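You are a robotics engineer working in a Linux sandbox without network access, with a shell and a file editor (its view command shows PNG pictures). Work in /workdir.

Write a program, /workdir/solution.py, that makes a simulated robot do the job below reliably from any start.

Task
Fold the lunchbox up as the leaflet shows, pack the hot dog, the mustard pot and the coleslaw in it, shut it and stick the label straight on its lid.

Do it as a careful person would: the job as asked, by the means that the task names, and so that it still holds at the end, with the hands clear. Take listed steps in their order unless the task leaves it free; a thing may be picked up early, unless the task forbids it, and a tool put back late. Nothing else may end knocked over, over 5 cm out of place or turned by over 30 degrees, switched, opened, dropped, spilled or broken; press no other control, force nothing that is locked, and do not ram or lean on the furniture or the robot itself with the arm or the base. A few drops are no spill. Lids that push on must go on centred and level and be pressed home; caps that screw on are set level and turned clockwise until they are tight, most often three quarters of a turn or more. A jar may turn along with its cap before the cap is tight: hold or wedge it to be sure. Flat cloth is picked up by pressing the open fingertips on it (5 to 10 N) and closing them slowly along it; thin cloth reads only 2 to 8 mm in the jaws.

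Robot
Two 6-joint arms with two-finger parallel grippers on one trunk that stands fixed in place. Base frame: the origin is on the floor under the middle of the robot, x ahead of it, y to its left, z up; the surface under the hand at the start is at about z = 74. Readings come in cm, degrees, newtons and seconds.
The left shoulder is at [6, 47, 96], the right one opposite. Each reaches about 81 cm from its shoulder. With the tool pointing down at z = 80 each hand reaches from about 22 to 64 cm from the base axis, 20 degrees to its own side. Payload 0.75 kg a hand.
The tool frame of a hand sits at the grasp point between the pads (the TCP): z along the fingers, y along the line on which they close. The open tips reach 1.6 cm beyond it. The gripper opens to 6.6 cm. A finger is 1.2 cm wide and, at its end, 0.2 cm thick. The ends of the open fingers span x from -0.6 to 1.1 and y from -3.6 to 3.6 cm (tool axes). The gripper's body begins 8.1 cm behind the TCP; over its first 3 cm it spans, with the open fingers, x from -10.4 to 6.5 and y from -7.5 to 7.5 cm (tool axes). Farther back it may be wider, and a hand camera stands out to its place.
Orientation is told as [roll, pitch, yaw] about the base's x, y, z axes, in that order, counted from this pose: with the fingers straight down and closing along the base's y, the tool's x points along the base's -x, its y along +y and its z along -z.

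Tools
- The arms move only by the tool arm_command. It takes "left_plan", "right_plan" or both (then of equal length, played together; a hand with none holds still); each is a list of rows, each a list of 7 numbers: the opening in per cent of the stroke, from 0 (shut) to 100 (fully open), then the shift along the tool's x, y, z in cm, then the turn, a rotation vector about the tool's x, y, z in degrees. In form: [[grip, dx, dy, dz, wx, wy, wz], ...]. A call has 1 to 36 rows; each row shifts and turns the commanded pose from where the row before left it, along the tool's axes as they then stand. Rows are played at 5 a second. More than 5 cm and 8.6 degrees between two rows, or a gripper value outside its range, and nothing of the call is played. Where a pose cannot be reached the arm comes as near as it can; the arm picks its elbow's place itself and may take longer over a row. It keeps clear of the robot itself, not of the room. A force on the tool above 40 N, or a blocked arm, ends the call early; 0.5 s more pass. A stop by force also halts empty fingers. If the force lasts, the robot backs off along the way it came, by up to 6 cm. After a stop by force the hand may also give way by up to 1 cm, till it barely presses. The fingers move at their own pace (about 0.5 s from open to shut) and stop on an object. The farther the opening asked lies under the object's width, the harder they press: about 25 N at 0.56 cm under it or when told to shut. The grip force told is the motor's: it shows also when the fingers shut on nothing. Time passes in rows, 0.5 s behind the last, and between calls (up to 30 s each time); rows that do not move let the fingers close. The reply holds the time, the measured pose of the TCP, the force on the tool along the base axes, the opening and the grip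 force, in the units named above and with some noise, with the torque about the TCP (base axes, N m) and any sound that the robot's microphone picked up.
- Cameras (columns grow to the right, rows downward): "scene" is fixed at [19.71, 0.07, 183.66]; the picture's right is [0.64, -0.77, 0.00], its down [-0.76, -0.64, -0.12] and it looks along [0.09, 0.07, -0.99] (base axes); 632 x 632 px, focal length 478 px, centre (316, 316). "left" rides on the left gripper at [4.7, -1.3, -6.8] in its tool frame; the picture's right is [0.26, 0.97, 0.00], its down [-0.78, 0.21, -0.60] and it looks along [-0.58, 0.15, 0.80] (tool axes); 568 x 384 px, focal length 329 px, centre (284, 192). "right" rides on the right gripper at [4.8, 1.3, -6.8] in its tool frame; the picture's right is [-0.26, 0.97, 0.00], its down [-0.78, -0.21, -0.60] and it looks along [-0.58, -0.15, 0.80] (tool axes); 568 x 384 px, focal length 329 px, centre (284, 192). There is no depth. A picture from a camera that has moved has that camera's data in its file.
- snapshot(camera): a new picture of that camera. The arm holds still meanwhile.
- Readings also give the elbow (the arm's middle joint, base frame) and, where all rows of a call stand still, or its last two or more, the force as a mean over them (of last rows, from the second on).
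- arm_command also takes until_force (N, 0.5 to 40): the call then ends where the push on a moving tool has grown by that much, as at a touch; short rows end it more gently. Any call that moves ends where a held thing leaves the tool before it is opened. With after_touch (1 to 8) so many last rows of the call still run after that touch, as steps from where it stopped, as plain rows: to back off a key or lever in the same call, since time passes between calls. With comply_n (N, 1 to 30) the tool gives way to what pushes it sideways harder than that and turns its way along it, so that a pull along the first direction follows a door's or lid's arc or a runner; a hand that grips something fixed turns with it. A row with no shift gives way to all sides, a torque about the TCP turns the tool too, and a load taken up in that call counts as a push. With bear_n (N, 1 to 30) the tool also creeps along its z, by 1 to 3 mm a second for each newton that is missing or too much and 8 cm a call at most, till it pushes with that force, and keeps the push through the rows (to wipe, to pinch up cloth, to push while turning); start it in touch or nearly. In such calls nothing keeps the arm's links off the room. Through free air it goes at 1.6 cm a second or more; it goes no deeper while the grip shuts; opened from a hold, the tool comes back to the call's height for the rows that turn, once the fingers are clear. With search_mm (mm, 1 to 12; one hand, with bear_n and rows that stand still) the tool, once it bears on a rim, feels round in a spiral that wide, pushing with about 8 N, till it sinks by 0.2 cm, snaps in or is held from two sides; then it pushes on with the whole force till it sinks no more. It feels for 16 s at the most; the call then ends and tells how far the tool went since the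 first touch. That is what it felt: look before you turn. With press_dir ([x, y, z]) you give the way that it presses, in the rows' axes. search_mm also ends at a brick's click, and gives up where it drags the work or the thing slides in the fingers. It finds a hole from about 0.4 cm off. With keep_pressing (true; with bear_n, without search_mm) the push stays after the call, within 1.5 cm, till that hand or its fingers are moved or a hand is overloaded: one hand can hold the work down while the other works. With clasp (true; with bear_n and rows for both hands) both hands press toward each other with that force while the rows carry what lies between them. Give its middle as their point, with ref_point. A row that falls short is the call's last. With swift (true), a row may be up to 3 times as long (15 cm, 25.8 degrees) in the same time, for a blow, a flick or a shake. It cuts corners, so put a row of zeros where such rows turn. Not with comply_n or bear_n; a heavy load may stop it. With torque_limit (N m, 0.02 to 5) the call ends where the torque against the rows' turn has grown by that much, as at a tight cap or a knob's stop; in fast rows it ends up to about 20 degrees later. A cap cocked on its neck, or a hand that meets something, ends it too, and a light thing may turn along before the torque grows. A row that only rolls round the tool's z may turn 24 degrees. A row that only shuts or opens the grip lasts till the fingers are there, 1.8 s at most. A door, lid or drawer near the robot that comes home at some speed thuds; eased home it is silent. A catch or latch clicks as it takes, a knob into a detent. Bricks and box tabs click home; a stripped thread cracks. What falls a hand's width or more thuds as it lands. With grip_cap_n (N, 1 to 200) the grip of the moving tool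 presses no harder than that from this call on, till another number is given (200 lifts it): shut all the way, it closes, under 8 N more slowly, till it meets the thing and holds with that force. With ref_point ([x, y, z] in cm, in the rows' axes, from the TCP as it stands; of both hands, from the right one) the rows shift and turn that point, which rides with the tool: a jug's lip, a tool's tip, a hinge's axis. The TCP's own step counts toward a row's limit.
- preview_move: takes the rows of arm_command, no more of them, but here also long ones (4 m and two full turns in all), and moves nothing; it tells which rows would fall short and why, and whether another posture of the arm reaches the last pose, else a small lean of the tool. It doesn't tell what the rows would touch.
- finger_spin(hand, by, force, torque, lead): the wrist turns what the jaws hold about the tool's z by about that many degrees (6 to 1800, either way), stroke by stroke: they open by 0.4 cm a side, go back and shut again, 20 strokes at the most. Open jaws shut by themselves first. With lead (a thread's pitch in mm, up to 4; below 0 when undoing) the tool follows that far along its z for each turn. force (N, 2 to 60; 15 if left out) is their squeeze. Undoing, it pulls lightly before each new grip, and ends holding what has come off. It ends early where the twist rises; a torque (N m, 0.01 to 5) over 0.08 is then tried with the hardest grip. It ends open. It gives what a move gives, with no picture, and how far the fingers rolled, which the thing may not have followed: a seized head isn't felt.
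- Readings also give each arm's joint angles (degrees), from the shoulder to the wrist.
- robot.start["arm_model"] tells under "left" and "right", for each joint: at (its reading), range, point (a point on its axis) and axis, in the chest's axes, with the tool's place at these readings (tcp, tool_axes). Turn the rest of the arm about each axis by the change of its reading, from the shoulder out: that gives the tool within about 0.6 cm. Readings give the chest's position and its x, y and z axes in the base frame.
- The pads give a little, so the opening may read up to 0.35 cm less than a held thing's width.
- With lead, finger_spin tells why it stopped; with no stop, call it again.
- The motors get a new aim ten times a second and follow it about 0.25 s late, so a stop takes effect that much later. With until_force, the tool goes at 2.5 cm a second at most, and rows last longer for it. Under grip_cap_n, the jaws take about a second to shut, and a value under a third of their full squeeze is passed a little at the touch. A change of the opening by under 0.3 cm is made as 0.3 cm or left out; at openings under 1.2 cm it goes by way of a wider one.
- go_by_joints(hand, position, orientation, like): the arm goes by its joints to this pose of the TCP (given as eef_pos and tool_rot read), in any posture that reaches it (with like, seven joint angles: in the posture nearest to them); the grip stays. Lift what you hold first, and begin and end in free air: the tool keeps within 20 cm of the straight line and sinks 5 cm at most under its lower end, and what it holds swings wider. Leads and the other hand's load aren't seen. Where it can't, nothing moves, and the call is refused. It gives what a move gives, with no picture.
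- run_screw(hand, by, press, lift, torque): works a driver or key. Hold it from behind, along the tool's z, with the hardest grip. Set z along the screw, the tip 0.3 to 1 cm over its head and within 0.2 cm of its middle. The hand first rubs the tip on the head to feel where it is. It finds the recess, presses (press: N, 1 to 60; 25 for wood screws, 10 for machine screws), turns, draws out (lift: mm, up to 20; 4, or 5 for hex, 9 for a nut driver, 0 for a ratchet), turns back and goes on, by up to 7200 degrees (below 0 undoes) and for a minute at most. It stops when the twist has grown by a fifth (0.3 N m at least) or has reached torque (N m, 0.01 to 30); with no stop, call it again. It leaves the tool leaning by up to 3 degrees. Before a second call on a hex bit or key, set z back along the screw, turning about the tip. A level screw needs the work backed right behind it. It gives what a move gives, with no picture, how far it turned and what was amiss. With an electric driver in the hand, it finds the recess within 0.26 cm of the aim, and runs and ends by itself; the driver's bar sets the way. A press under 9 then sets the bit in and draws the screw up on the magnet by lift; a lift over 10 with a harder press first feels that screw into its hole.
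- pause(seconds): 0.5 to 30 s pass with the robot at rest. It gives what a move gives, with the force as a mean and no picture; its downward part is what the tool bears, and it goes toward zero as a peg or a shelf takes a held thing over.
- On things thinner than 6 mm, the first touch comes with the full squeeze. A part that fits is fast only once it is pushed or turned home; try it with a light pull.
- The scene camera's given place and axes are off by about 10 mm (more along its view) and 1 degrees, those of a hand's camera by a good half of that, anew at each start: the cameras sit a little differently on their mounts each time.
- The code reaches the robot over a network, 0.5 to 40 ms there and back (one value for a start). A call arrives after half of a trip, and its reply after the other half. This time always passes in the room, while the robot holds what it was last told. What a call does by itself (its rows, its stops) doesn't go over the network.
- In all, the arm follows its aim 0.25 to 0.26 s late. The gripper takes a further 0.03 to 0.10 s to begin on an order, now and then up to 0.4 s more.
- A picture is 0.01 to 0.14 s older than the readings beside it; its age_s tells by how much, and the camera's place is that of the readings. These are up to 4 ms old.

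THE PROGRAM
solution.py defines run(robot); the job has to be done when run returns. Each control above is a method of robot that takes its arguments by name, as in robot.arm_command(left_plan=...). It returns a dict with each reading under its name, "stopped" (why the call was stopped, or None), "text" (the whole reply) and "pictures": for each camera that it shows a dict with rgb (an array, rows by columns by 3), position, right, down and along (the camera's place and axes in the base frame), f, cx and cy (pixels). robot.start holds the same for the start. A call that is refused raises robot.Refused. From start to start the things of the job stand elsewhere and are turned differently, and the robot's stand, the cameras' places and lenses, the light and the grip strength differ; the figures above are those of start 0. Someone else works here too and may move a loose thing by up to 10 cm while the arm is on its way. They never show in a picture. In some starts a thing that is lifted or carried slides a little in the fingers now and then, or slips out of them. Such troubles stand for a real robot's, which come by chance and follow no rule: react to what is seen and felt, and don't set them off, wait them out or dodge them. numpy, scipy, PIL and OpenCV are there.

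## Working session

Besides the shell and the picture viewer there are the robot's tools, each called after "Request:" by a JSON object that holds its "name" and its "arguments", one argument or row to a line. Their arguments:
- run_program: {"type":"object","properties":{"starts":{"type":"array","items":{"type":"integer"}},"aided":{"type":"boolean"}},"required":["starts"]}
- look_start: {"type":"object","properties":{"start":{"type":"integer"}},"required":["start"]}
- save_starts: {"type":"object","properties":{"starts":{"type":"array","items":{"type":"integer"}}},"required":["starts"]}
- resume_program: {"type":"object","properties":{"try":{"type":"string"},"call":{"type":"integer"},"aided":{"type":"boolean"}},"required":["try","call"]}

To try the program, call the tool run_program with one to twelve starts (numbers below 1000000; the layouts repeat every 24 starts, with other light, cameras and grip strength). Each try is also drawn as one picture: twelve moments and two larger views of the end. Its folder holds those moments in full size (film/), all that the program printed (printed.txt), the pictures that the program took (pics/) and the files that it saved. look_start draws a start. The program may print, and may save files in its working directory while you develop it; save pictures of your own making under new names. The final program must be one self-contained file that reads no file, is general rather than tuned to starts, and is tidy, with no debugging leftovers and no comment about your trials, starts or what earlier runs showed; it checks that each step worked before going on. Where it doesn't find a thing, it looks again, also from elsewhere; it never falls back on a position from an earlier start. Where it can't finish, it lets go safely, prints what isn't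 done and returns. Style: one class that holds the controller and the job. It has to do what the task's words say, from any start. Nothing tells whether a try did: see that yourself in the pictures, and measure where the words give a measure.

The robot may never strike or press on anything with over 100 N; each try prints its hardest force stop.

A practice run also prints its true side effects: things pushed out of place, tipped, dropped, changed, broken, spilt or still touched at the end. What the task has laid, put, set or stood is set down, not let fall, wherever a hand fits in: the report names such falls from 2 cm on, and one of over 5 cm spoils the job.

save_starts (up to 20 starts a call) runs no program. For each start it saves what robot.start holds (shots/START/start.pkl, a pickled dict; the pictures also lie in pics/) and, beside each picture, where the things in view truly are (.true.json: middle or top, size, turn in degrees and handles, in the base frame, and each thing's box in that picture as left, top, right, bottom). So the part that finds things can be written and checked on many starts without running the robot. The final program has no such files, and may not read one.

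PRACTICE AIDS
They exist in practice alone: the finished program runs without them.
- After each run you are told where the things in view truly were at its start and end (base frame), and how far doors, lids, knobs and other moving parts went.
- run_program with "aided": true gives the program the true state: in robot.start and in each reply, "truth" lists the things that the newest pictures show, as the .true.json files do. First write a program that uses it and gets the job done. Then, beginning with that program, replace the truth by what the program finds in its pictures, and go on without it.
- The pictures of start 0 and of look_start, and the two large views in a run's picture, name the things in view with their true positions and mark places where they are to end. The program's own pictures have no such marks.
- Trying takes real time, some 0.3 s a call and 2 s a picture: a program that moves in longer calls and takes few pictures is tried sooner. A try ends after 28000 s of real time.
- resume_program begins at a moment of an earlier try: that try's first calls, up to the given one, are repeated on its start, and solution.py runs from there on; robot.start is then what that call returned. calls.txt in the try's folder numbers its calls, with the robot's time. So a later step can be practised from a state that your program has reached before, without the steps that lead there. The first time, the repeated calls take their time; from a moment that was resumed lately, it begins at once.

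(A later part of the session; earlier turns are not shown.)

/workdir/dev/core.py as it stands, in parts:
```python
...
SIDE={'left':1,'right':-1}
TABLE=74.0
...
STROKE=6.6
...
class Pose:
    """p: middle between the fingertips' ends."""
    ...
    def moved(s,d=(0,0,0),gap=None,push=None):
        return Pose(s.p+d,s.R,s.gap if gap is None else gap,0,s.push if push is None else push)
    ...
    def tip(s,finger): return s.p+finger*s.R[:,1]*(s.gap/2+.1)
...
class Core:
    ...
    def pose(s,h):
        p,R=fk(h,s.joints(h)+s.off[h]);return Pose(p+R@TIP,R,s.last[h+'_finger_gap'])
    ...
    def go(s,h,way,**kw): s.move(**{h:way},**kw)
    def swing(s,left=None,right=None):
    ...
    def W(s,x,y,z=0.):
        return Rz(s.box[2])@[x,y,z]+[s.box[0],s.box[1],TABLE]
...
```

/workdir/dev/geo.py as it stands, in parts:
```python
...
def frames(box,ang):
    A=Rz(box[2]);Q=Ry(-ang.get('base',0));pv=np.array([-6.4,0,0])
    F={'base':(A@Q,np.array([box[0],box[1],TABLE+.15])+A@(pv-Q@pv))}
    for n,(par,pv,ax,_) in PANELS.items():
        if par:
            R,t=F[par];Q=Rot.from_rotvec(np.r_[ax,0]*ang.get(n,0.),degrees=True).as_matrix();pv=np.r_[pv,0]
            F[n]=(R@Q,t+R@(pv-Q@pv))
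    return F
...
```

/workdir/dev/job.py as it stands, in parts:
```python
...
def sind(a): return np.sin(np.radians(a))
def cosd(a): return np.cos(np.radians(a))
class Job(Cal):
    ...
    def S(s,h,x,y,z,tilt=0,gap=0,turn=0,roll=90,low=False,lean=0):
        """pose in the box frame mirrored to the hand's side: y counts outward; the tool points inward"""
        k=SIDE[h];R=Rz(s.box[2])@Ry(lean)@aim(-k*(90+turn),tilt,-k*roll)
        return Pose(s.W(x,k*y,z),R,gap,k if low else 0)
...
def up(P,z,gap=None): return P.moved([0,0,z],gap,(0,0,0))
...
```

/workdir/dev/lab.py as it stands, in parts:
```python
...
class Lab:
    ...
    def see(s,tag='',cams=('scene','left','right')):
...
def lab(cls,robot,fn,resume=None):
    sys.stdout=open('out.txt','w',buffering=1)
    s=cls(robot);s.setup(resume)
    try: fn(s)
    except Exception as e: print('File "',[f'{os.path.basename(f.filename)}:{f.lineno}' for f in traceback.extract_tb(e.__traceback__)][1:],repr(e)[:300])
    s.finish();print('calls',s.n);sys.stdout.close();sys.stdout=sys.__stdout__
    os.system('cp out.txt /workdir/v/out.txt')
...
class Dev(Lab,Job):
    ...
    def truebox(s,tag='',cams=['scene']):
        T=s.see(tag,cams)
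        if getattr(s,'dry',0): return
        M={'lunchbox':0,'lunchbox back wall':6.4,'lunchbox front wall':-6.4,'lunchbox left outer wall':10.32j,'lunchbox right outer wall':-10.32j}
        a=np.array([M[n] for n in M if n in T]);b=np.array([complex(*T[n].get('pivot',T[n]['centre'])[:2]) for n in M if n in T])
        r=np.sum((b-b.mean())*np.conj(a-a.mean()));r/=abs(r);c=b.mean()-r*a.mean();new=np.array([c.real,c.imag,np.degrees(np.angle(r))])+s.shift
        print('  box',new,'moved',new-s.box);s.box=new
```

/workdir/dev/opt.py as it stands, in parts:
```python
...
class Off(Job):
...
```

```bash
cd /workdir && cat >> dev/job.py <<'E'
def _rwing(s,t,b,d=1.3,gap=0,low=0,az=85,roll=-90):
    R,p=frames(s.box,{'B':t,'rW':b})['rW'];return Pose(R@[20+.21*d,-9.2-d,-.25*low]+p,R@aim(az,90,roll),gap,low*-np.sign(roll))
Job.rwing=_rwing
E
cat > solution.py <<'E'
import sys; sys.path.insert(0,'/workdir/dev')
from lab import *
def exp(s):
    h,o='left','right';X=-1
    def at(y,z,gap,tilt=0,finger=-1):
        P=s.S(h,X,y,z,tilt,roll=-90);return Pose(P.p,P.R,gap,-SIDE[h]*finger)
    s.go(h,at(10.1,2.7,0,0,0),grip_cap_n=5,hold=2)
    G=s.goal[o];s.go(o,[up(G,.3),up(G,.3,4),up(G,8,4).moved([-2,-4,0])]);s.see('',[h])
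    w=lambda t,d=1.:s.rwing(t,0,d,STROKE,1)
    print(w(90).tip(1)-s.W(6.4,-10),w(90).tip(-1)-s.W(6.4,-10),w(90).R[:,0])
    s.swing(right=w(70,10));s.go(o,w(70));s.see('',['scene',o])
    for t in(85,87,89,91,93,95):
        s.go(o,w(t),speed=4,hold=3);s.see('',[h]);s.shots.pop()
    for k,cap in enumerate((8,12,200)):
        P=s.pose(h);g=P.gap;z=P.p[2]-TABLE
        s.go(h,[at(10.1,max(z-1.0,.6),0,0,0)],speed=2,hold=8,grip_cap_n=cap);s.see('',[h]);s.shots.pop()
    s.go(o,[w(70),w(70,10)])
    s.go(h,[at(10,z,3,0,0),at(10,12,3,0,0)],speed=6,grip_cap_n=200);s.see('free',['scene',h,o])
def run(robot): lab(Dev,robot,exp,('048_start5',199))
E
python3 dev/dry.py 5; grep '^\[[ -]' /tmp/dry/out.txt
```

```text
dry ok, 36 s, calls 230
[ 0.23 -0.22 13.96] [-6.54  0.41 13.96] [-0.01 -0.09  1.  ]
```

Request:
{"name": "resume_program", "arguments": {
  "try": "048_start5",
  "call": 199,
  "aided": true
}}

```text
start 5: the program ran to its end; ended at 401 s after 31 calls; force stops 0; side effects: lunch box left side is still touched; lunch box left inner is still touched; lunch box front is still touched; picture: runs/050_start5/film.png
truly, at the start (base frame, cm): lunchbox middle [28.4, 3.4, 74.1], turned -85.0 degrees; hot dog middle [28.0, 33.9, 75.8], turned -180.0 degrees; lunchbox inside top [28.8, 3.4, 74.3], turned -85.0 degrees; mustard pot middle [44.0, 47.1, 75.3], turned 131.0 degrees; coleslaw middle [42.8, 35.3, 75.7], turned 57.0 degrees; label middle [31.0, -33.8, 81.5], turned -111.0 degrees; lunchbox right outer wall middle [29.6, -10.1, 74.1], turned to 0.0 degrees (shut 90.0, open 0.0); lunchbox front wall middle [18.9, 2.6, 74.1], turned to 0.0 degrees (shut 90.0, open 0.0); lunchbox back wall middle [37.9, 4.2, 74.1], turned to -0.0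 degrees (shut 90.0, open 0.0); lunchbox right wall top middle [29.9, -13.5, 74.1], turned to 0.0 degrees (shut 90.0, open 0.0); lunchbox right front ear middle [20.1, -10.2, 74.1], turned to -0.0 degrees (shut 90.0, open 0.0); lunchbox right back ear middle [38.9, -8.6, 74.1], turned to 0.0 degrees (shut 90.0, open 0.0); lunchbox left inner wall middle [26.6, 23.7, 74.1], turned to 0.0 degrees (shut 90.0, open 0.0); lunchbox right inner wall middle [30.2, -16.9, 74.1], turned to 0.0 degrees (shut 90.0, open 0.0); lunchbox left back ear middle [36.7, 17.0, 74.1], turned to 0.0 degrees (shut 90.0, open 0.0); lunchbox left wall top middle [26.9, 20.3, 74.1], turned to 0.0 degrees (shut 90.0, open 0.0)
truly, at the end (base frame, cm): lunchbox middle [40.6, 7.5, 81.9], turned -100.0 degrees; hot dog middle [30.2, 44.8, 75.8], turned -180.0 degrees; lunchbox inside top [41.0, 7.4, 81.8], turned -100.0 degrees; mustard pot middle [44.0, 47.1, 75.3], turned 131.0 degrees; coleslaw middle [52.2, 44.5, 75.7], turned 58.0 degrees; label middle [31.0, -33.8, 81.5], turned -111.0 degrees; lunchbox left front ear middle [41.2, 16.4, 88.8], turned to 89.3 degrees (shut 90.0, open 0.0); lunchbox left inner wall middle [44.4, 14.6, 86.6], turned to 107.0 degrees (shut 90.0, open 0.0); lunchbox left outer wall middle [44.3, 16.7, 86.3], turned to 88.6 degrees (shut 90.0, open 0.0); lunchbox left wall top middle [46.2, 15.6, 88.9], turned to 46.4 degrees (shut 90.0, open 0.0); lunchbox left back ear middle [47.4, 16.1, 84.0], turned to 89.3 degrees (shut 90.0, open 0.0); lunchbox right lid wing middle [52.0, -7.2, 84.7], turned to 1.4 degrees (shut 90.0, open 0.0); lunchbox front wall middle [37.0, 6.8, 88.4], turned to 83.3 degrees (shut 90.0, open 0.0); lunchbox back wall middle [47.8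, 6.4, 80.2], turned to 83.3 degrees (shut 90.0, open 0.0); lunchbox left lid wing middle [56.0, 15.1, 89.2], turned to 6.2 degrees (shut 90.0, open 0.0); lunchbox right back ear middle [45.4, -5.9, 77.6], turned to -0.8 degrees (shut 90.0, open 0.0)
truly, parts that move: lunchbox right outer wall turns from 90 (shut) to 0 (open) degrees: 0 at the start, 0 to 0.1 on the way, 0.1 at the end; lunchbox front wall turns from 90 (shut) to 0 (open) degrees: 0 at the start, 0 to 90.9 on the way, 83.3 at the end; lunchbox back wall turns from 90 (shut) to 0 (open) degrees: -0 at the start, -0 to 83.6 on the way, 83.3 at the end; lunchbox right wall top turns from 90 (shut) to 0 (open) degrees: 0 at the start, 0 to 0.8 on the way, 0.7 at the end; lunchbox right front ear turns from 90 (shut) to 0 (open) degrees: -0 at the start, -0.7 to -0 on the way, -0.7 at the end; lunchbox right back ear turns from 90 (shut) to 0 (open) degrees: 0 at the start, -0.8 to 0 on the way, -0.8 at the end; lunchbox left inner wall turns from 90 (shut) to 0 (open) degrees: 0 at the start, 0 to 122.4 on the way, 107 at the end; lunchbox right inner wall turns from 90 (shut) to 0 (open) degrees: 0 at the start, 0 to 0 on the way, 0 at the end
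```

```bash
cat /workdir/v/out.txt
```

```text
[200] 365.2 L(-0.8 10.2 3.0) e(2 1 3) F(-1 1 9) g0.9
[201] 367.4 R(-8.4 -12.3 8.3) e(-1 -0 -1) F(8 10 -5) g4.0
  SEE[202] : 43.0 5.7 74.1 y-5 t0 F=90.9 B=82.6 lBE=90 lO=90.4 lT=59.8 lI=120 lW=6.3
[ 0.23 -0.22 13.96] [-6.54  0.41 13.96] [-0.01 -0.09  1.  ]
[203] 375.3 R(0.9 -15.3 12.8) e(-3 -2 -2) F(-0 0 4) g6.6
[204] 377.7 R(8.6 -19.4 15.8) e(-2 -2 -1) F(-0 0 4) g6.6
[205] 379.1 R(8.0 -10.3 14.1) e(-2 -1 -1) F(-11 -6 6) g6.6
  SEE[207] : 43.0 5.7 74.1 y-5 t0 F=90.9 B=82.9 lFE=90 lBE=90 lO=90.4 lT=60.7 lI=119 lW=6.3
[208] 381.3 R(4.5 -10.3 14.1) e(-0 -1 -1) F(12 6 -10) g6.6
  SEE[209] : 42.9 5.7 74.2 y-6 t0 F=90.9 B=82.9 Lid=2.1 lFE=90 lO=90.4 lT=60.7 lI=119 lW=6.2
[210] 382.7 R(3.9 -10.4 14.2) e(-1 -2 1) F(10 5 -10) g6.6
  SEE[211] : 42.7 5.7 74.3 y-7 t1 F=90.9 B=82.9 Lid=3.3 lFE=90 lO=90.4 lT=60.7 lI=119 lW=6.2
[212] 384.1 R(3.6 -10.4 14.1) e(1 -2 1) F(10 5 -9) g6.6
  SEE[213] : 42.6 5.6 74.3 y-7 t1 F=90.8 B=83 Lid=4.9 lFE=90 lO=90.4 lT=60.8 lI=119 lW=6.2
[214] 385.5 R(3.2 -10.4 14.0) e(2 -2 1) F(12 4 -11) g6.6
  SEE[215] : 42.6 5.7 74.3 y-8 t1 F=90.8 B=83 Lid=6.3 lFE=90 lO=90.4 lT=60.8 lI=119 lW=6.2
[216] 386.9 R(2.8 -10.5 13.9) e(3 -3 1) F(11 4 -9) g6.6
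  SEE[217] : 42.4 5.7 74.3 y-8 t1 F=90.8 B=83.1 Lid=6.8 lFE=90 lO=90.4 lT=60.8 lI=119 lW=6.2
[218] 388.2 R(2.5 -10.6 13.8) e(4 -4 1) F(11 4 -9) g6.6
  SEE[219] : 42.3 5.7 74.3 y-9 t1 F=90.8 B=83.1 Lid=7.7 lFE=90 lO=90.4 lT=60.8 lI=119 lW=6.2 rW=1.8
[220] 391.0 L(-0.7 10.1 2.4) e(3 0 6) F(-1 2 13) g0.9
  SEE[221] : 42.2 5.7 74.3 y-9 t1 F=90.8 B=83.3 Lid=7.7 lFE=90 lO=90.4 lT=60.9 lI=119 lW=6.2 rW=1.8
[222] 393.4 L(-0.7 10.1 2.4) e(3 -0 9) F(-6 4 18) g0.9
  SEE[223] : 42.2 5.7 74.3 y-10 t1 F=90.8 B=83.4 Lid=7.7 lFE=90 lO=90.4 lT=61.1 lI=118 lW=6.2 rW=1.8
[224] 395.8 L(-0.7 10.0 2.4) e(3 -1 10) F(-2 2 21) g0.9
  SEE[225] : 42.2 5.6 74.3 y-10 t1 F=90.8 B=83.5 Lid=7.7 lFE=90 lO=90.4 lT=61.1 lI=118 lW=6.2 rW=1.8
[226] 398.4 R(8.6 -19.3 15.9) e(-2 -1 -1) F(12 3 -8) g6.6
[227] 401.0 L(-0.8 10.1 12.0) e(2 1 -0) F(-2 2 -7) g3.0
  SEE[230] free: 40.6 7.5 81.9 y-10 t39 F=83.3 B=83.3 lFE=89.3 lBE=89.3 lO=88.6 lT=46.4 lI=107 lW=6.2
calls 230
```

View /workdir/v/see.png

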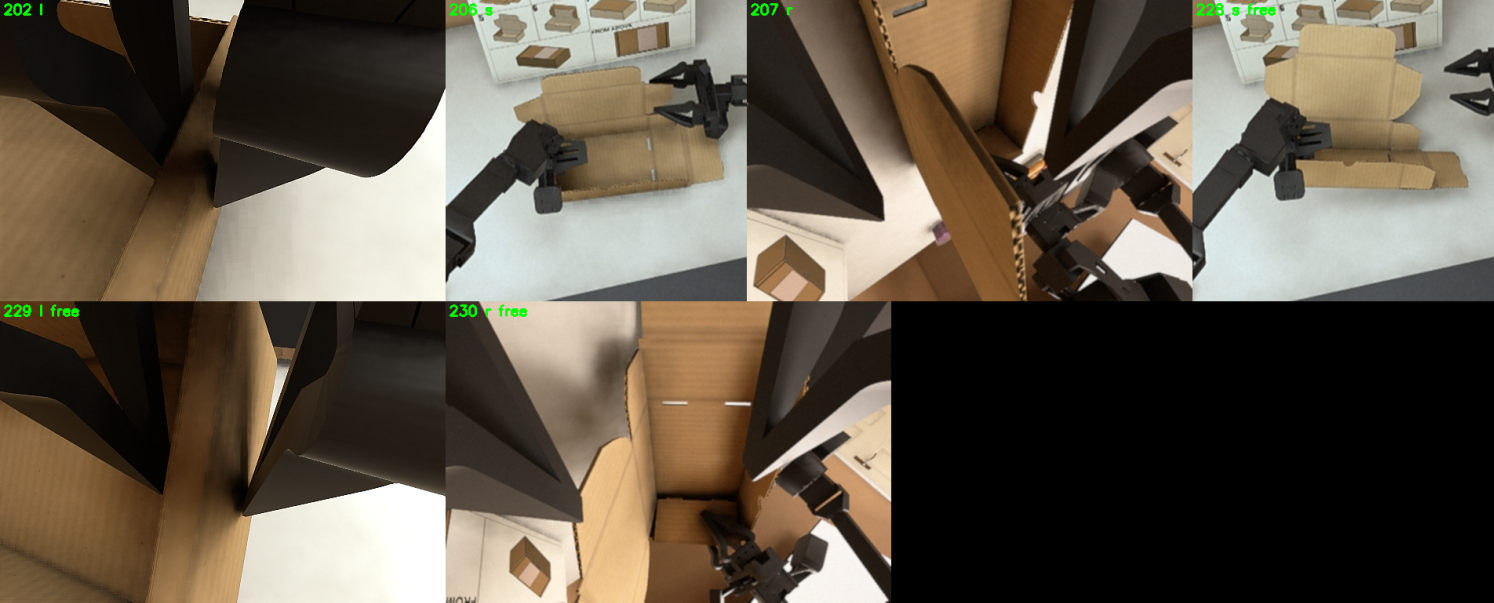

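```bash
cd /workdir && cat > solution.py <<'E'
import sys; sys.path.insert(0,'/workdir/dev')
from lab import *
def exp(s):
    h,o='left','right';X=-1
    s.truebox('',['scene',h]);s.shots=[]
    def at(y,z,gap,tilt=0,finger=1):
        P=s.S(h,X,y,z,tilt,roll=-90);return Pose(P.p,P.R,gap,-SIDE[h]*finger)
    out=lambda O,gap,tilt,r=5.2:at(10.32+r*cosd(O)+.25*sind(O),.15+r*sind(O)-.25*cosd(O),gap,tilt)
    s.go(h,[at(16,9,5,35),at(15.5,4.5,5,35),out(46,5,35)],speed=8)
    s.go(h,[out(60,4.5,35),out(75,4,32),out(91,3.3,28)],speed=5);s.see('',[h])
    for z,g,t in((5.3,2.4,18),(4.9,2.2,6),(4.3,2.1,2),(3.8,1.9,1),(3.3,1.6,1),(2.7,1.2,1),(2.,.9,1),(1.2,.7,1)):
        s.go(h,at(10.55,z,g,t),speed=3,hold=1);s.see('',[h])
        if z not in(4.9,3.3,1.2): s.shots.pop()
def run(robot): lab(Dev,robot,exp,('049_start5',218))
E
python3 dev/dry.py 5
```

```text
File " ['solution.py:9', 'core.py:86', 'core.py:85', 'lab.py:81', 'core.py:64', 'core.py:48', 'core.py:45'] Unreachable('left limit [43.26 18.91 84.87] [-26.51  23.   101.21 -33.69  49.18 178.56]')
calls 220
```

Request:
{"name": "resume_program", "arguments": {
  "try": "049_start5",
  "call": 218,
  "aided": true
}}

```text
start 5: the program ran to its end; ended at 387 s after 2 calls; force stops 0; side effects: lunch box front is still touched; picture: runs/051_start5/film.png
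truly, at the start (base frame, cm): lunchbox middle [28.4, 3.4, 74.1], turned -85.0 degrees; hot dog middle [28.0, 33.9, 75.8], turned -180.0 degrees; lunchbox inside top [28.8, 3.4, 74.3], turned -85.0 degrees; mustard pot middle [44.0, 47.1, 75.3], turned 131.0 degrees; coleslaw middle [42.8, 35.3, 75.7], turned 57.0 degrees; label middle [31.0, -33.8, 81.5], turned -111.0 degrees; lunchbox right outer wall middle [29.6, -10.1, 74.1], turned to 0.0 degrees (shut 90.0, open 0.0); lunchbox front wall middle [18.9, 2.6, 74.1], turned to 0.0 degrees (shut 90.0, open 0.0); lunchbox back wall middle [37.9, 4.2, 74.1], turned to -0.0 degrees (shut 90.0, open 0.0); lunchbox right wall top middle [29.9, -13.5, 74.1], turned to 0.0 degrees (shut 90.0, open 0.0); lunchbox right front ear middle [20.1, -10.2, 74.1], turned to -0.0 degrees (shut 90.0, open 0.0); lunchbox right back ear middle [38.9, -8.6, 74.1], turned to 0.0 degrees (shut 90.0, open 0.0); lunchbox left inner wall middle [26.6, 23.7, 74.1], turned to 0.0 degrees (shut 90.0, open 0.0); lunchbox right inner wall middle [30.2, -16.9, 74.1], turned to 0.0 degrees (shut 90.0, open 0.0); lunchbox left back ear middle [36.7, 17.0, 74.1], turned to 0.0 degrees (shut 90.0, open 0.0); lunchbox left wall top middle [26.9, 20.3, 74.1], turned to 0.0 degrees (shut 90.0, open 0.0)
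truly, at the end (base frame, cm): lunchbox middle [43.0, 5.9, 74.2], turned -94.0 degrees; hot dog middle [30.2, 44.8, 75.8], turned -180.0 degrees; lunchbox inside top [43.4, 5.9, 74.3], turned -94.0 degrees; mustard pot middle [44.0, 47.1, 75.3], turned 131.0 degrees; coleslaw middle [52.2, 44.5, 75.7], turned 58.0 degrees; label middle [31.0, -33.8, 81.5], turned -111.0 degrees; lunchbox right front ear middle [35.7, -6.5, 77.2], turned to -0.7 degrees (shut 90.0, open 0.0); lunchbox left inner wall middle [43.9, 17.2, 80.8], turned to 74.5 degrees (shut 90.0, open 0.0); lunchbox front wall middle [36.7, 6.4, 77.3], turned to 90.8 degrees (shut 90.0, open 0.0); lunchbox right outer wall middle [42.0, -7.6, 74.2], turned to 0.1 degrees (shut 90.0, open 0.0); lunchbox left lid wing middle [52.1, 16.8, 86.7], turned to 6.2 degrees (shut 90.0, open 0.0); lunchbox left wall top middle [44.1, 20.1, 79.5], turned to 34.6 degrees (shut 90.0, open 0.0); lunchbox left front ear middle [40.3, 16.2, 77.1], turned to 87.8 degrees (shut 90.0, open 0.0); lunchbox right wall top middle [41.7, -11.1, 74.2], turned to 0.7 degrees (shut 90.0, open 0.0); lunchbox left back ear middle [47.9, 16.0, 77.6], turned to 80.9 degrees (shut 90.0, open 0.0); lunchbox left outer wall middle [43.9, 18.1, 76.6], turned to 51.8 degrees (shut 90.0, open 0.0)
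truly, parts that move: lunchbox right outer wall turns from 90 (shut) to 0 (open) degrees: 0 at the start, 0 to 0.1 on the way, 0.1 at the end; lunchbox front wall turns from 90 (shut) to 0 (open) degrees: 0 at the start, 0 to 90.9 on the way, 90.8 at the end; lunchbox back wall turns from 90 (shut) to 0 (open) degrees: -0 at the start, -0 to 82.9 on the way, 82.9 at the end; lunchbox right wall top turns from 90 (shut) to 0 (open) degrees: 0 at the start, 0 to 0.8 on the way, 0.7 at the end; lunchbox right front ear turns from 90 (shut) to 0 (open) degrees: -0 at the start, -0.7 to -0 on the way, -0.7 at the end; lunchbox right back ear turns from 90 (shut) to 0 (open) degrees: 0 at the start, 0 to 0 on the way, 0 at the end; lunchbox left inner wall turns from 90 (shut) to 0 (open) degrees: 0 at the start, 0 to 122.4 on the way, 74.5 at the end; lunchbox right inner wall turns from 90 (shut) to 0 (open) degrees: 0 at the start, 0 to 0 on the way, -0 at the end
```

```bash
cat /workdir/v/out.txt
```

```text
  SEE[220] : 43.0 5.9 74.2 y-4 t0 F=90.8 lBE=80.9 lO=51.8 lT=34.6 lI=74.5 lW=6.2
  box [42.95  6.17 -4.3 ] moved [-0.1   0.2   1.05]
File " ['solution.py:9', 'core.py:86', 'core.py:85', 'lab.py:81', 'core.py:64', 'core.py:48', 'core.py:45'] Unreachable('left limit [42.99 19.06 84.87] [-26.57  22.31 102.39 -33.9   48.35 178.15]')
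calls 220
```

```bash
cd /workdir && sed -i 's/at(16,9,5,35),at(15.5,4.5,5,35),out(46,5,35)/at(16.5,9,3,24),at(16,4.5,3,24),out(46,3,24)/; s/out(60,4.5,35),out(75,4,32),out(91,3.3,28)/out(60,3.3,24),out(75,3.3,24),out(91,3.3,24)/' solution.py && python3 dev/dry.py 5
```

```text
File " ['solution.py:9', 'core.py:86', 'core.py:85', 'lab.py:81', 'core.py:64', 'core.py:48', 'core.py:45'] Unreachable('left limit [43.38 20.2  84.04] [-27.61  23.38 100.33 -25.39  49.65 172.09]')
calls 220
```

```bash
cd /workdir && sed -i 's/,24)/,21)/g' solution.py && python3 dev/dry.py 5
```

```text
File " ['solution.py:9', 'core.py:86', 'core.py:85', 'lab.py:81', 'core.py:64', 'core.py:48', 'core.py:45'] Unreachable('left limit [43.46 21.   83.57] [-26.14  23.38 101.74 -27.24  48.79 175.1 ]')
calls 220
```

Request:
{"name": "resume_program", "arguments": {
  "try": "049_start5",
  "call": 218,
  "aided": true
}}

```text
start 5: the program ran to its end; ended at 387 s after 2 calls; force stops 0; side effects: lunch box front is still touched; picture: runs/052_start5/film.png
truly, at the start (base frame, cm): lunchbox middle [28.4, 3.4, 74.1], turned -85.0 degrees; hot dog middle [28.0, 33.9, 75.8], turned -180.0 degrees; lunchbox inside top [28.8, 3.4, 74.3], turned -85.0 degrees; mustard pot middle [44.0, 47.1, 75.3], turned 131.0 degrees; coleslaw middle [42.8, 35.3, 75.7], turned 57.0 degrees; label middle [31.0, -33.8, 81.5], turned -111.0 degrees; lunchbox right outer wall middle [29.6, -10.1, 74.1], turned to 0.0 degrees (shut 90.0, open 0.0); lunchbox front wall middle [18.9, 2.6, 74.1], turned to 0.0 degrees (shut 90.0, open 0.0); lunchbox back wall middle [37.9, 4.2, 74.1], turned to -0.0 degrees (shut 90.0, open 0.0); lunchbox right wall top middle [29.9, -13.5, 74.1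], turned to 0.0 degrees (shut 90.0, open 0.0); lunchbox right front ear middle [20.1, -10.2, 74.1], turned to -0.0 degrees (shut 90.0, open 0.0); lunchbox right back ear middle [38.9, -8.6, 74.1], turned to 0.0 degrees (shut 90.0, open 0.0); lunchbox left inner wall middle [26.6, 23.7, 74.1], turned to 0.0 degrees (shut 90.0, open 0.0); lunchbox right inner wall middle [30.2, -16.9, 74.1], turned to 0.0 degrees (shut 90.0, open 0.0); lunchbox left back ear middle [36.7, 17.0, 74.1], turned to 0.0 degrees (shut 90.0, open 0.0); lunchbox left wall top middle [26.9, 20.3, 74.1], turned to 0.0 degrees (shut 90.0, open 0.0)
truly, at the end (base frame, cm): lunchbox middle [43.0, 5.9, 74.2], turned -94.0 degrees; hot dog middle [30.2, 44.8, 75.8], turned -180.0 degrees; lunchbox inside top [43.4, 5.9, 74.3], turned -94.0 degrees; mustard pot middle [44.0, 47.1, 75.3], turned 131.0 degrees; coleslaw middle [52.2, 44.5, 75.7], turned 58.0 degrees; label middle [31.0, -33.8, 81.5], turned -111.0 degrees; lunchbox right front ear middle [35.7, -6.5, 77.2], turned to -0.7 degrees (shut 90.0, open 0.0); lunchbox left inner wall middle [43.9, 17.2, 80.8], turned to 74.5 degrees (shut 90.0, open 0.0); lunchbox front wall middle [36.7, 6.4, 77.3], turned to 90.8 degrees (shut 90.0, open 0.0); lunchbox right outer wall middle [42.0, -7.6, 74.2], turned to 0.1 degrees (shut 90.0, open 0.0); lunchbox left lid wing middle [52.1, 16.8, 86.7], turned to 6.2 degrees (shut 90.0, open 0.0); lunchbox left wall top middle [44.1, 20.1, 79.5], turned to 34.6 degrees (shut 90.0, open 0.0); lunchbox left front ear middle [40.3, 16.2, 77.1], turned to 87.8 degrees (shut 90.0, open 0.0); lunchbox right wall top middle [41.7, -11.1, 74.2], turned to 0.7 degrees (shut 90.0, open 0.0); lunchbox left back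 ear middle [47.9, 16.0, 77.6], turned to 80.9 degrees (shut 90.0, open 0.0); lunchbox left outer wall middle [43.9, 18.1, 76.6], turned to 51.8 degrees (shut 90.0, open 0.0)
truly, parts that move: lunchbox right outer wall turns from 90 (shut) to 0 (open) degrees: 0 at the start, 0 to 0.1 on the way, 0.1 at the end; lunchbox front wall turns from 90 (shut) to 0 (open) degrees: 0 at the start, 0 to 90.8 on the way, 90.8 at the end; lunchbox back wall turns from 90 (shut) to 0 (open) degrees: -0 at the start, -0 to -0 on the way, -0 at the end; lunchbox right wall top turns from 90 (shut) to 0 (open) degrees: 0 at the start, 0 to 0.7 on the way, 0.7 at the end; lunchbox right front ear turns from 90 (shut) to 0 (open) degrees: -0 at the start, -0.7 to -0 on the way, -0.7 at the end; lunchbox right back ear turns from 90 (shut) to 0 (open) degrees: 0 at the start, 0 to 0 on the way, 0 at the end; lunchbox left inner wall turns from 90 (shut) to 0 (open) degrees: 0 at the start, 0 to 74.5 on the way, 74.5 at the end; lunchbox right inner wall turns from 90 (shut) to 0 (open) degrees: 0 at the start, 0 to 0 on the way, 0 at the end
```

```bash
cat /workdir/v/out.txt
```

```text
  SEE[220] : 43.0 5.9 74.2 y-4 t0 F=90.8 lFE=87.8 lBE=80.9 lO=51.8 lT=34.6 lI=74.5 lW=6.2
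  box [42.95  6.17 -4.3 ] moved [-0.1   0.2   1.05]
File " ['solution.py:9', 'core.py:86', 'core.py:85', 'lab.py:81', 'core.py:64', 'core.py:48', 'core.py:45'] Unreachable('left limit [43.08 21.21 83.57] [-26.19  22.52 103.2  -27.42  47.85 174.4 ]')
calls 220
```

```bash
cd /workdir && sed -i 's/at(16.5,9,3,21),at(16,4.5,3,21),out(46,3,21)/at(16.5,9,0,10),at(16,4.5,0,10),out(46,0,10)/; s/out(60,3.3,21),out(75,3.3,21),out(91,3.3,21)/out(60,0,10),out(75,0,10),out(91,0,10)/' solution.py && python3 dev/dry.py 5;  cat > /tmp/a.py <<'E'
import sys; sys.path.insert(0,'/workdir/dev')
from opt import *
for h in HANDS:
 for box in([42,6,0],[42,6,-15],[42,6,15],[38,9,0]):
  s=Off(box)
  for y,z,t in((10,6,0),(10,6,25),(15,5,35),(22,0,7)):
    P=s.S(h,-1,y,z,t,roll=-90);a=ik(h,P.p-P.R@TIP,P.R);print(h,box,y,t,None if a is None else a[[2,3,4,5]].round(),end=' | ')
  print()
E
python3 /tmp/a.py
```

```text
dry ok, 13 s, calls 239
left [42, 6, 0] 10 0 [ 90.  -0.  57. 138.] | left [42, 6, 0] 10 25 [106. -35.  38. 174.] | left [42, 6, 0] 15 35 [ 116.  -57.   39. -155.] | left [42, 6, 0] 22 7 [113. -11.  35. 164.] | 
left [42, 6, -15] 10 0 [ 84.  -0.  60. 155.] | left [42, 6, -15] 10 25 [  94.  -32.   51. -174.] | left [42, 6, -15] 15 35 [  98.  -45.   54. -154.] | left [42, 6, -15] 22 7 [ 97. -10.  45. 180.] | 
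left [42, 6, 15] 10 0 [ 94.  -0.  55. 120.] | left [42, 6, 15] 10 25 [114. -34.  27. 156.] | left [42, 6, 15] 15 35 [ 129.  -78.   25. -153.] | left [42, 6, 15] 22 7 [125. -11.  27. 142.] | 
left [38, 9, 0] 10 0 [104.  -0.  51. 138.] | left [38, 9, 0] 10 25 [ 118.  -40.   34. -180.] | left [38, 9, 0] 15 35 [ 127.  -62.   38. -146.] | left [38, 9, 0] 22 7 [124. -13.  29. 168.] | 
right [42, 6, 0] 10 0 [  59.    0.   72. -129.] | right [42, 6, 0] 10 25 [  85.   27.   42. -153.] | right [42, 6, 0] 15 35 [101.  53.  35. 175.] | right [42, 6, 0] 22 7 [  96.    8.   42. -146.] | 
right [42, 6, -15] 10 0 [  63.    0.   70. -111.] | right [42, 6, -15] 10 25 [  93.   20.   32. -130.] | right [42, 6, -15] 15 35 [ 112.   64.   19. -178.] | right [42, 6, -15] 22 7 [ 106.    6.   35. -123.] | 
right [42, 6, 15] 10 0 [  50.    0.   76. -146.] | right [42, 6, 15] 10 25 [  71.   28.   55. -168.] | right [42, 6, 15] 15 35 [ 82.  44.  52. 170.] | right [42, 6, 15] 22 7 [  80.    8.   53. -165.] | 
right [38, 9, 0] 10 0 [  58.    0.   72. -124.] | right [38, 9, 0] 10 25 [  86.   25.   39. -147.] | right [38, 9, 0] 15 35 [104.  55.  31. 177.] | right [38, 9, 0] 22 7 [  99.    8.   40. -140.] | 
```

```bash
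cd /workdir && cat > solution.py <<'E'
import sys; sys.path.insert(0,'/workdir/dev')
from lab import *
def exp(s):
    h,o='left','right';X=.5
    s.truebox('',['scene',h]);s.shots=[]
    def at(y,z,gap,tilt=0,finger=1):
        P=s.S(h,X,y,z+.15,tilt,roll=90,lean=-25);return Pose(P.p,P.R,gap,SIDE[h]*finger)
    out=lambda O,gap,tilt,r=5.2:at(10.32+r*cosd(O)+.25*sind(O),.15+r*sind(O)-.25*cosd(O),gap,tilt)
    s.go(h,s.goal[h].moved([-6,3,0]));s.swing(left=at(16,11,5,35).moved([-6,3,0]))
    s.go(h,[at(16,9,5,38),at(15.5,4.5,5,38),out(46,5,38)],speed=8)
    s.go(h,[out(60,4.5,38),out(75,4,34),out(91,3.3,30)],speed=5);s.see('',[h])
    for z,g,t in((5.3,2.4,18),(4.9,2.2,6),(4.3,2.1,2),(3.8,1.9,1),(3.3,1.6,1),(2.7,1.2,1),(2.,.9,1),(1.2,.7,1)):
        s.go(h,at(10.55,z,g,t),speed=3,hold=1);s.see('',[h])
        if z not in(4.9,3.3,1.2): s.shots.pop()
def run(robot): lab(Dev,robot,exp,('049_start5',218))
E
python3 dev/dry.py 5
```

```text
dry ok, 23 s, calls 242
```

Request:
{"name": "resume_program", "arguments": {
  "try": "049_start5",
  "call": 218,
  "aided": true
}}

```text
start 5: the program ran to its end; ended at 401 s after 8 calls; force stops 0; side effects: lunch box front is still touched; lunch box left side is still touched; picture: runs/053_start5/film.png
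truly, at the start (base frame, cm): lunchbox middle [28.4, 3.4, 74.1], turned -85.0 degrees; hot dog middle [28.0, 33.9, 75.8], turned -180.0 degrees; lunchbox inside top [28.8, 3.4, 74.3], turned -85.0 degrees; mustard pot middle [44.0, 47.1, 75.3], turned 131.0 degrees; coleslaw middle [42.8, 35.3, 75.7], turned 57.0 degrees; label middle [31.0, -33.8, 81.5], turned -111.0 degrees; lunchbox right outer wall middle [29.6, -10.1, 74.1], turned to 0.0 degrees (shut 90.0, open 0.0); lunchbox front wall middle [18.9, 2.6, 74.1], turned to 0.0 degrees (shut 90.0, open 0.0); lunchbox back wall middle [37.9, 4.2, 74.1], turned to -0.0 degrees (shut 90.0, open 0.0); lunchbox right wall top middle [29.9, -13.5, 74.1], turned to 0.0 degrees (shut 90.0, open 0.0); lunchbox right front ear middle [20.1, -10.2, 74.1], turned to -0.0 degrees (shut 90.0, open 0.0); lunchbox right back ear middle [38.9, -8.6, 74.1], turned to 0.0 degrees (shut 90.0, open 0.0); lunchbox left inner wall middle [26.6, 23.7, 74.1], turned to 0.0 degrees (shut 90.0, open 0.0); lunchbox right inner wall middle [30.2, -16.9, 74.1], turned to 0.0 degrees (shut 90.0, open 0.0); lunchbox left back ear middle [36.7, 17.0, 74.1], turned to 0.0 degrees (shut 90.0, open 0.0); lunchbox left wall top middle [26.9, 20.3, 74.1], turned to 0.0 degrees (shut 90.0, open 0.0)
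truly, at the end (base frame, cm): lunchbox middle [43.1, 5.9, 74.2], turned -95.0 degrees; hot dog middle [30.2, 44.8, 75.8], turned -180.0 degrees; lunchbox inside top [43.5, 5.8, 74.3], turned -95.0 degrees; mustard pot middle [44.0, 47.1, 75.3], turned 131.0 degrees; coleslaw middle [52.2, 44.5, 75.7], turned 58.0 degrees; label middle [31.0, -33.8, 81.5], turned -111.0 degrees; lunchbox left wall top middle [43.9, 15.9, 80.7], turned to 34.2 degrees (shut 90.0, open 0.0); lunchbox left inner wall middle [43.6, 12.8, 80.0], turned to 74.5 degrees (shut 90.0, open 0.0); lunchbox left outer wall middle [43.9, 16.2, 77.3], turned to 90.4 degrees (shut 90.0, open 0.0); lunchbox right front ear middle [35.7, -6.4, 77.2], turned to -0.7 degrees (shut 90.0, open 0.0); lunchbox left back ear middle [48.0, 15.4, 77.7], turned to 91.7 degrees (shut 90.0, open 0.0); lunchbox front wall middle [36.7, 6.4, 77.3], turned to 90.8 degrees (shut 90.0, open 0.0); lunchbox right outer wall middle [42.0, -7.6, 74.2], turned to 0.1 degrees (shut 90.0, open 0.0); lunchbox left lid wing middle [52.4, 16.7, 86.7], turned to 6.2 degrees (shut 90.0, open 0.0); lunchbox right wall top middle [41.7, -11.1, 74.2], turned to 0.7 degrees (shut 90.0, open 0.0); lunchbox back wall middle [50.0, 5.3, 77.3], turned to 79.4 degrees (shut 90.0, open 0.0)
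truly, parts that move: lunchbox right outer wall turns from 90 (shut) to 0 (open) degrees: 0 at the start, 0 to 0.1 on the way, 0.1 at the end; lunchbox front wall turns from 90 (shut) to 0 (open) degrees: 0 at the start, 0 to 90.8 on the way, 90.8 at the end; lunchbox back wall turns from 90 (shut) to 0 (open) degrees: -0 at the start, -0 to 79.4 on the way, 79.4 at the end; lunchbox right wall top turns from 90 (shut) to 0 (open) degrees: 0 at the start, 0 to 0.7 on the way, 0.7 at the end; lunchbox right front ear turns from 90 (shut) to 0 (open) degrees: -0 at the start, -0.7 to -0 on the way, -0.7 at the end; lunchbox right back ear turns from 90 (shut) to 0 (open) degrees: 0 at the start, -0.8 to 0 on the way, -0.8 at the end; lunchbox left inner wall turns from 90 (shut) to 0 (open) degrees: 0 at the start, 0 to 77 on the way, 74.5 at the end; lunchbox right inner wall turns from 90 (shut) to 0 (open) degrees: 0 at the start, 0 to 0 on the way, -0 at the end
```

```bash
cat /workdir/v/out.txt
```

```text
  SEE[220] : 43.0 5.9 74.2 y-4 t0 F=90.8 lFE=87.8 lBE=80.9 lO=51.8 lT=34.6 lI=74.5 lW=6.2
  box [42.95  6.17 -4.3 ] moved [-0.1   0.2   1.05]
[221] 387.9 L(-6.8 12.3 12.0) e(1 -1 -0) F(9 -8 -2) g3.0
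[222] 395.7 L(-6.5 15.3 12.6) e(1 -1 -0) F(9 -5 -4) g5.0
[223] 396.6 L(-6.2 16.3 12.4) e(1 -1 -1) F(10 -4 -3) g5.0
[224] 399.0 L(-0.2 11.7 5.5) e(-0 -3 2) F(-10 6 9) g5.1
[225] 400.7 L(0.3 9.1 6.2) e(1 2 -1) F(-6 7 -0) g3.3
  SEE[226] : 43.1 5.9 74.2 y-5 t0 F=90.8 lFE=90 lBE=91.7 lO=90.4 lT=34.2 lI=74.5 lW=6.2
File " ['solution.py:13', 'core.py:86', 'core.py:85', 'lab.py:81', 'core.py:64', 'core.py:48', 'core.py:45'] Unreachable('left limit [43.9  15.32 79.97] [-37.43  24.87 113.02 -33.31   9.94   1.49]')
calls 226
```

View /workdir/v/see.png

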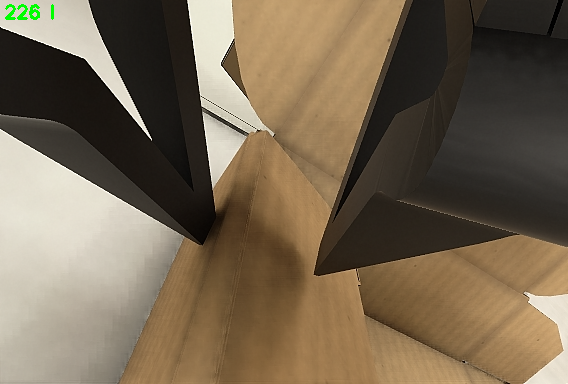

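```bash
cd /workdir && cat > solution.py <<'E'
import sys; sys.path.insert(0,'/workdir/dev')
from lab import *
def exp(s):
    h,o='left','right';X=.2
    def at(y,z,gap,tilt=0,finger=1):
        P=s.S(h,X,y,z+.15,tilt,roll=90,lean=-17);return Pose(P.p,P.R,gap,SIDE[h]*finger)
    s.go(h,at(10.5,5.3,3.3,30));
    for z,g,t in((5.3,2.4,18),(4.9,2.2,6),(4.3,2.1,2),(3.8,1.9,1),(3.3,1.6,1),(2.7,1.2,1),(2.,.9,1),(1.2,.7,1)):
        s.go(h,at(10.55,z,g,t),speed=3,hold=1);s.see('',[h])
        if z not in(4.9,3.3,1.2): s.shots.pop()
def run(robot): lab(Dev,robot,exp,('053_start5',226))
E
python3 dev/dry.py 5
```

```text
dry ok, 10 s, calls 243
```

Request:
{"name": "resume_program", "arguments": {
  "try": "053_start5",
  "call": 226,
  "aided": true
}}

```text
start 5: the program ran to its end; ended at 414 s after 17 calls; force stops 0; side effects: lunch box front is still touched; lunch box left side is still touched; lunch box left inner is still touched; picture: runs/054_start5/film.png
truly, at the start (base frame, cm): lunchbox middle [28.4, 3.4, 74.1], turned -85.0 degrees; hot dog middle [28.0, 33.9, 75.8], turned -180.0 degrees; lunchbox inside top [28.8, 3.4, 74.3], turned -85.0 degrees; mustard pot middle [44.0, 47.1, 75.3], turned 131.0 degrees; coleslaw middle [42.8, 35.3, 75.7], turned 57.0 degrees; label middle [31.0, -33.8, 81.5], turned -111.0 degrees; lunchbox right outer wall middle [29.6, -10.1, 74.1], turned to 0.0 degrees (shut 90.0, open 0.0); lunchbox front wall middle [18.9, 2.6, 74.1], turned to 0.0 degrees (shut 90.0, open 0.0); lunchbox back wall middle [37.9, 4.2, 74.1], turned to -0.0 degrees (shut 90.0, open 0.0); lunchbox right wall top middle [29.9, -13.5, 74.1], turned to 0.0 degrees (shut 90.0, open 0.0); lunchbox right front ear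 middle [20.1, -10.2, 74.1], turned to -0.0 degrees (shut 90.0, open 0.0); lunchbox right back ear middle [38.9, -8.6, 74.1], turned to 0.0 degrees (shut 90.0, open 0.0); lunchbox left inner wall middle [26.6, 23.7, 74.1], turned to 0.0 degrees (shut 90.0, open 0.0); lunchbox right inner wall middle [30.2, -16.9, 74.1], turned to 0.0 degrees (shut 90.0, open 0.0); lunchbox left back ear middle [36.7, 17.0, 74.1], turned to 0.0 degrees (shut 90.0, open 0.0); lunchbox left wall top middle [26.9, 20.3, 74.1], turned to 0.0 degrees (shut 90.0, open 0.0)
truly, at the end (base frame, cm): lunchbox middle [43.1, 5.8, 74.1], turned -95.0 degrees; hot dog middle [30.2, 44.8, 75.8], turned -180.0 degrees; lunchbox inside top [43.5, 5.8, 74.3], turned -95.0 degrees; mustard pot middle [44.0, 47.1, 75.3], turned 131.0 degrees; coleslaw middle [52.2, 44.5, 75.7], turned 58.0 degrees; label middle [31.0, -33.8, 81.5], turned -111.0 degrees; lunchbox left inner wall middle [44.0, 15.5, 77.7], turned to 119.7 degrees (shut 90.0, open 0.0); lunchbox left outer wall middle [44.1, 16.1, 77.3], turned to 90.4 degrees (shut 90.0, open 0.0); lunchbox left wall top middle [44.0, 15.7, 80.6], turned to 59.8 degrees (shut 90.0, open 0.0); lunchbox left back ear middle [48.0, 15.4, 77.5], turned to 90.0 degrees (shut 90.0, open 0.0); lunchbox right front ear middle [35.6, -6.4, 77.2], turned to -0.6 degrees (shut 90.0, open 0.0); lunchbox front wall middle [36.8, 6.4, 77.3], turned to 90.7 degrees (shut 90.0, open 0.0); lunchbox right outer wall middle [42.0, -7.6, 74.2], turned to 0.2 degrees (shut 90.0, open 0.0); lunchbox right wall top middle [41.7, -11.1, 74.2], turned to 0.7 degrees (shut 90.0, open 0.0); lunchbox left lid wing middle [51.9, 16.6, 86.8], turned to 6.2 degrees (shut 90.0,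 open 0.0); lunchbox back wall middle [49.9, 5.2, 77.3], turned to 82.5 degrees (shut 90.0, open 0.0)
truly, parts that move: lunchbox right outer wall turns from 90 (shut) to 0 (open) degrees: 0 at the start, 0 to 0.2 on the way, 0.2 at the end; lunchbox front wall turns from 90 (shut) to 0 (open) degrees: 0 at the start, 0 to 90.8 on the way, 90.7 at the end; lunchbox back wall turns from 90 (shut) to 0 (open) degrees: -0 at the start, -0 to 82.5 on the way, 82.5 at the end; lunchbox right wall top turns from 90 (shut) to 0 (open) degrees: 0 at the start, 0 to 0.7 on the way, 0.7 at the end; lunchbox right front ear turns from 90 (shut) to 0 (open) degrees: -0 at the start, -0.7 to -0 on the way, -0.6 at the end; lunchbox right back ear turns from 90 (shut) to 0 (open) degrees: 0 at the start, -0.8 to 0 on the way, -0.8 at the end; lunchbox left inner wall turns from 90 (shut) to 0 (open) degrees: 0 at the start, 0 to 121.2 on the way, 119.7 at the end; lunchbox right inner wall turns from 90 (shut) to 0 (open) degrees: 0 at the start, 0 to 0 on the way, -0 at the end
```

```bash
cat /workdir/v/out.txt
```

```text
[227] 401.7 L(0.2 9.2 6.2) e(3 2 -1) F(-9 5 3) g3.3
[228] 403.6 L(0.3 9.6 5.6) e(2 2 -2) F(-6 8 3) g2.4
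  SEE[229] : 43.0 5.9 74.2 y-4 t0 F=90.7 lFE=89.6 lBE=90.6 lO=89.7 lT=36.5 lI=90.7 lW=6.2
[230] 405.0 L(0.4 9.5 5.3) e(2 1 1) F(-10 13 5) g2.2
  SEE[231] : 43.0 5.9 74.1 y-4 t0 F=90.7 lFE=90 lBE=92.5 lO=90.4 lT=42.4 lI=96.9 lW=6.2
[232] 406.2 L(0.6 9.5 5.1) e(4 1 6) F(-11 14 10) g2.0
  SEE[233] : 43.1 5.9 74.1 y-5 t0 F=90.7 lFE=90 lBE=92 lO=90.4 lT=42.5 lI=103 lW=6.2
[234] 407.2 L(0.7 9.5 4.8) e(5 -0 8) F(-11 13 13) g2.0
  SEE[235] : 43.1 5.9 74.1 y-5 t0 F=90.7 lFE=90 lBE=91.8 lO=90.4 lT=43.3 lI=106 lW=6.2
[236] 408.9 L(0.8 9.6 4.6) e(6 -0 11) F(0 1 19) g1.8
  SEE[237] : 43.1 5.8 74.1 y-5 t0 F=90.7 lFE=90.2 lBE=91.4 lO=90.4 lT=45.8 lI=110 lW=6.2
[238] 410.6 L(0.9 9.8 4.3) e(7 -1 15) F(-9 8 21) g1.4
  SEE[239] : 43.1 5.8 74.1 y-5 t0 F=90.7 lFE=90 lBE=91 lO=90.4 lT=51.2 lI=113 lW=6.2
[240] 412.3 L(1.0 10.0 3.3) e(8 -0 11) F(2 -0 14) g1.0
  SEE[241] : 43.1 5.8 74.1 y-5 t0 F=90.7 lFE=90 lBE=90 lO=90.4 lT=56.9 lI=121 lW=6.2
[242] 414.0 L(1.0 10.0 2.5) e(8 -1 11) F(3 0 14) g0.9
  SEE[243] : 43.1 5.8 74.1 y-5 t0 F=90.7 lFE=90 lBE=90 lO=90.4 lT=59.8 lI=120 lW=6.2
calls 243
```

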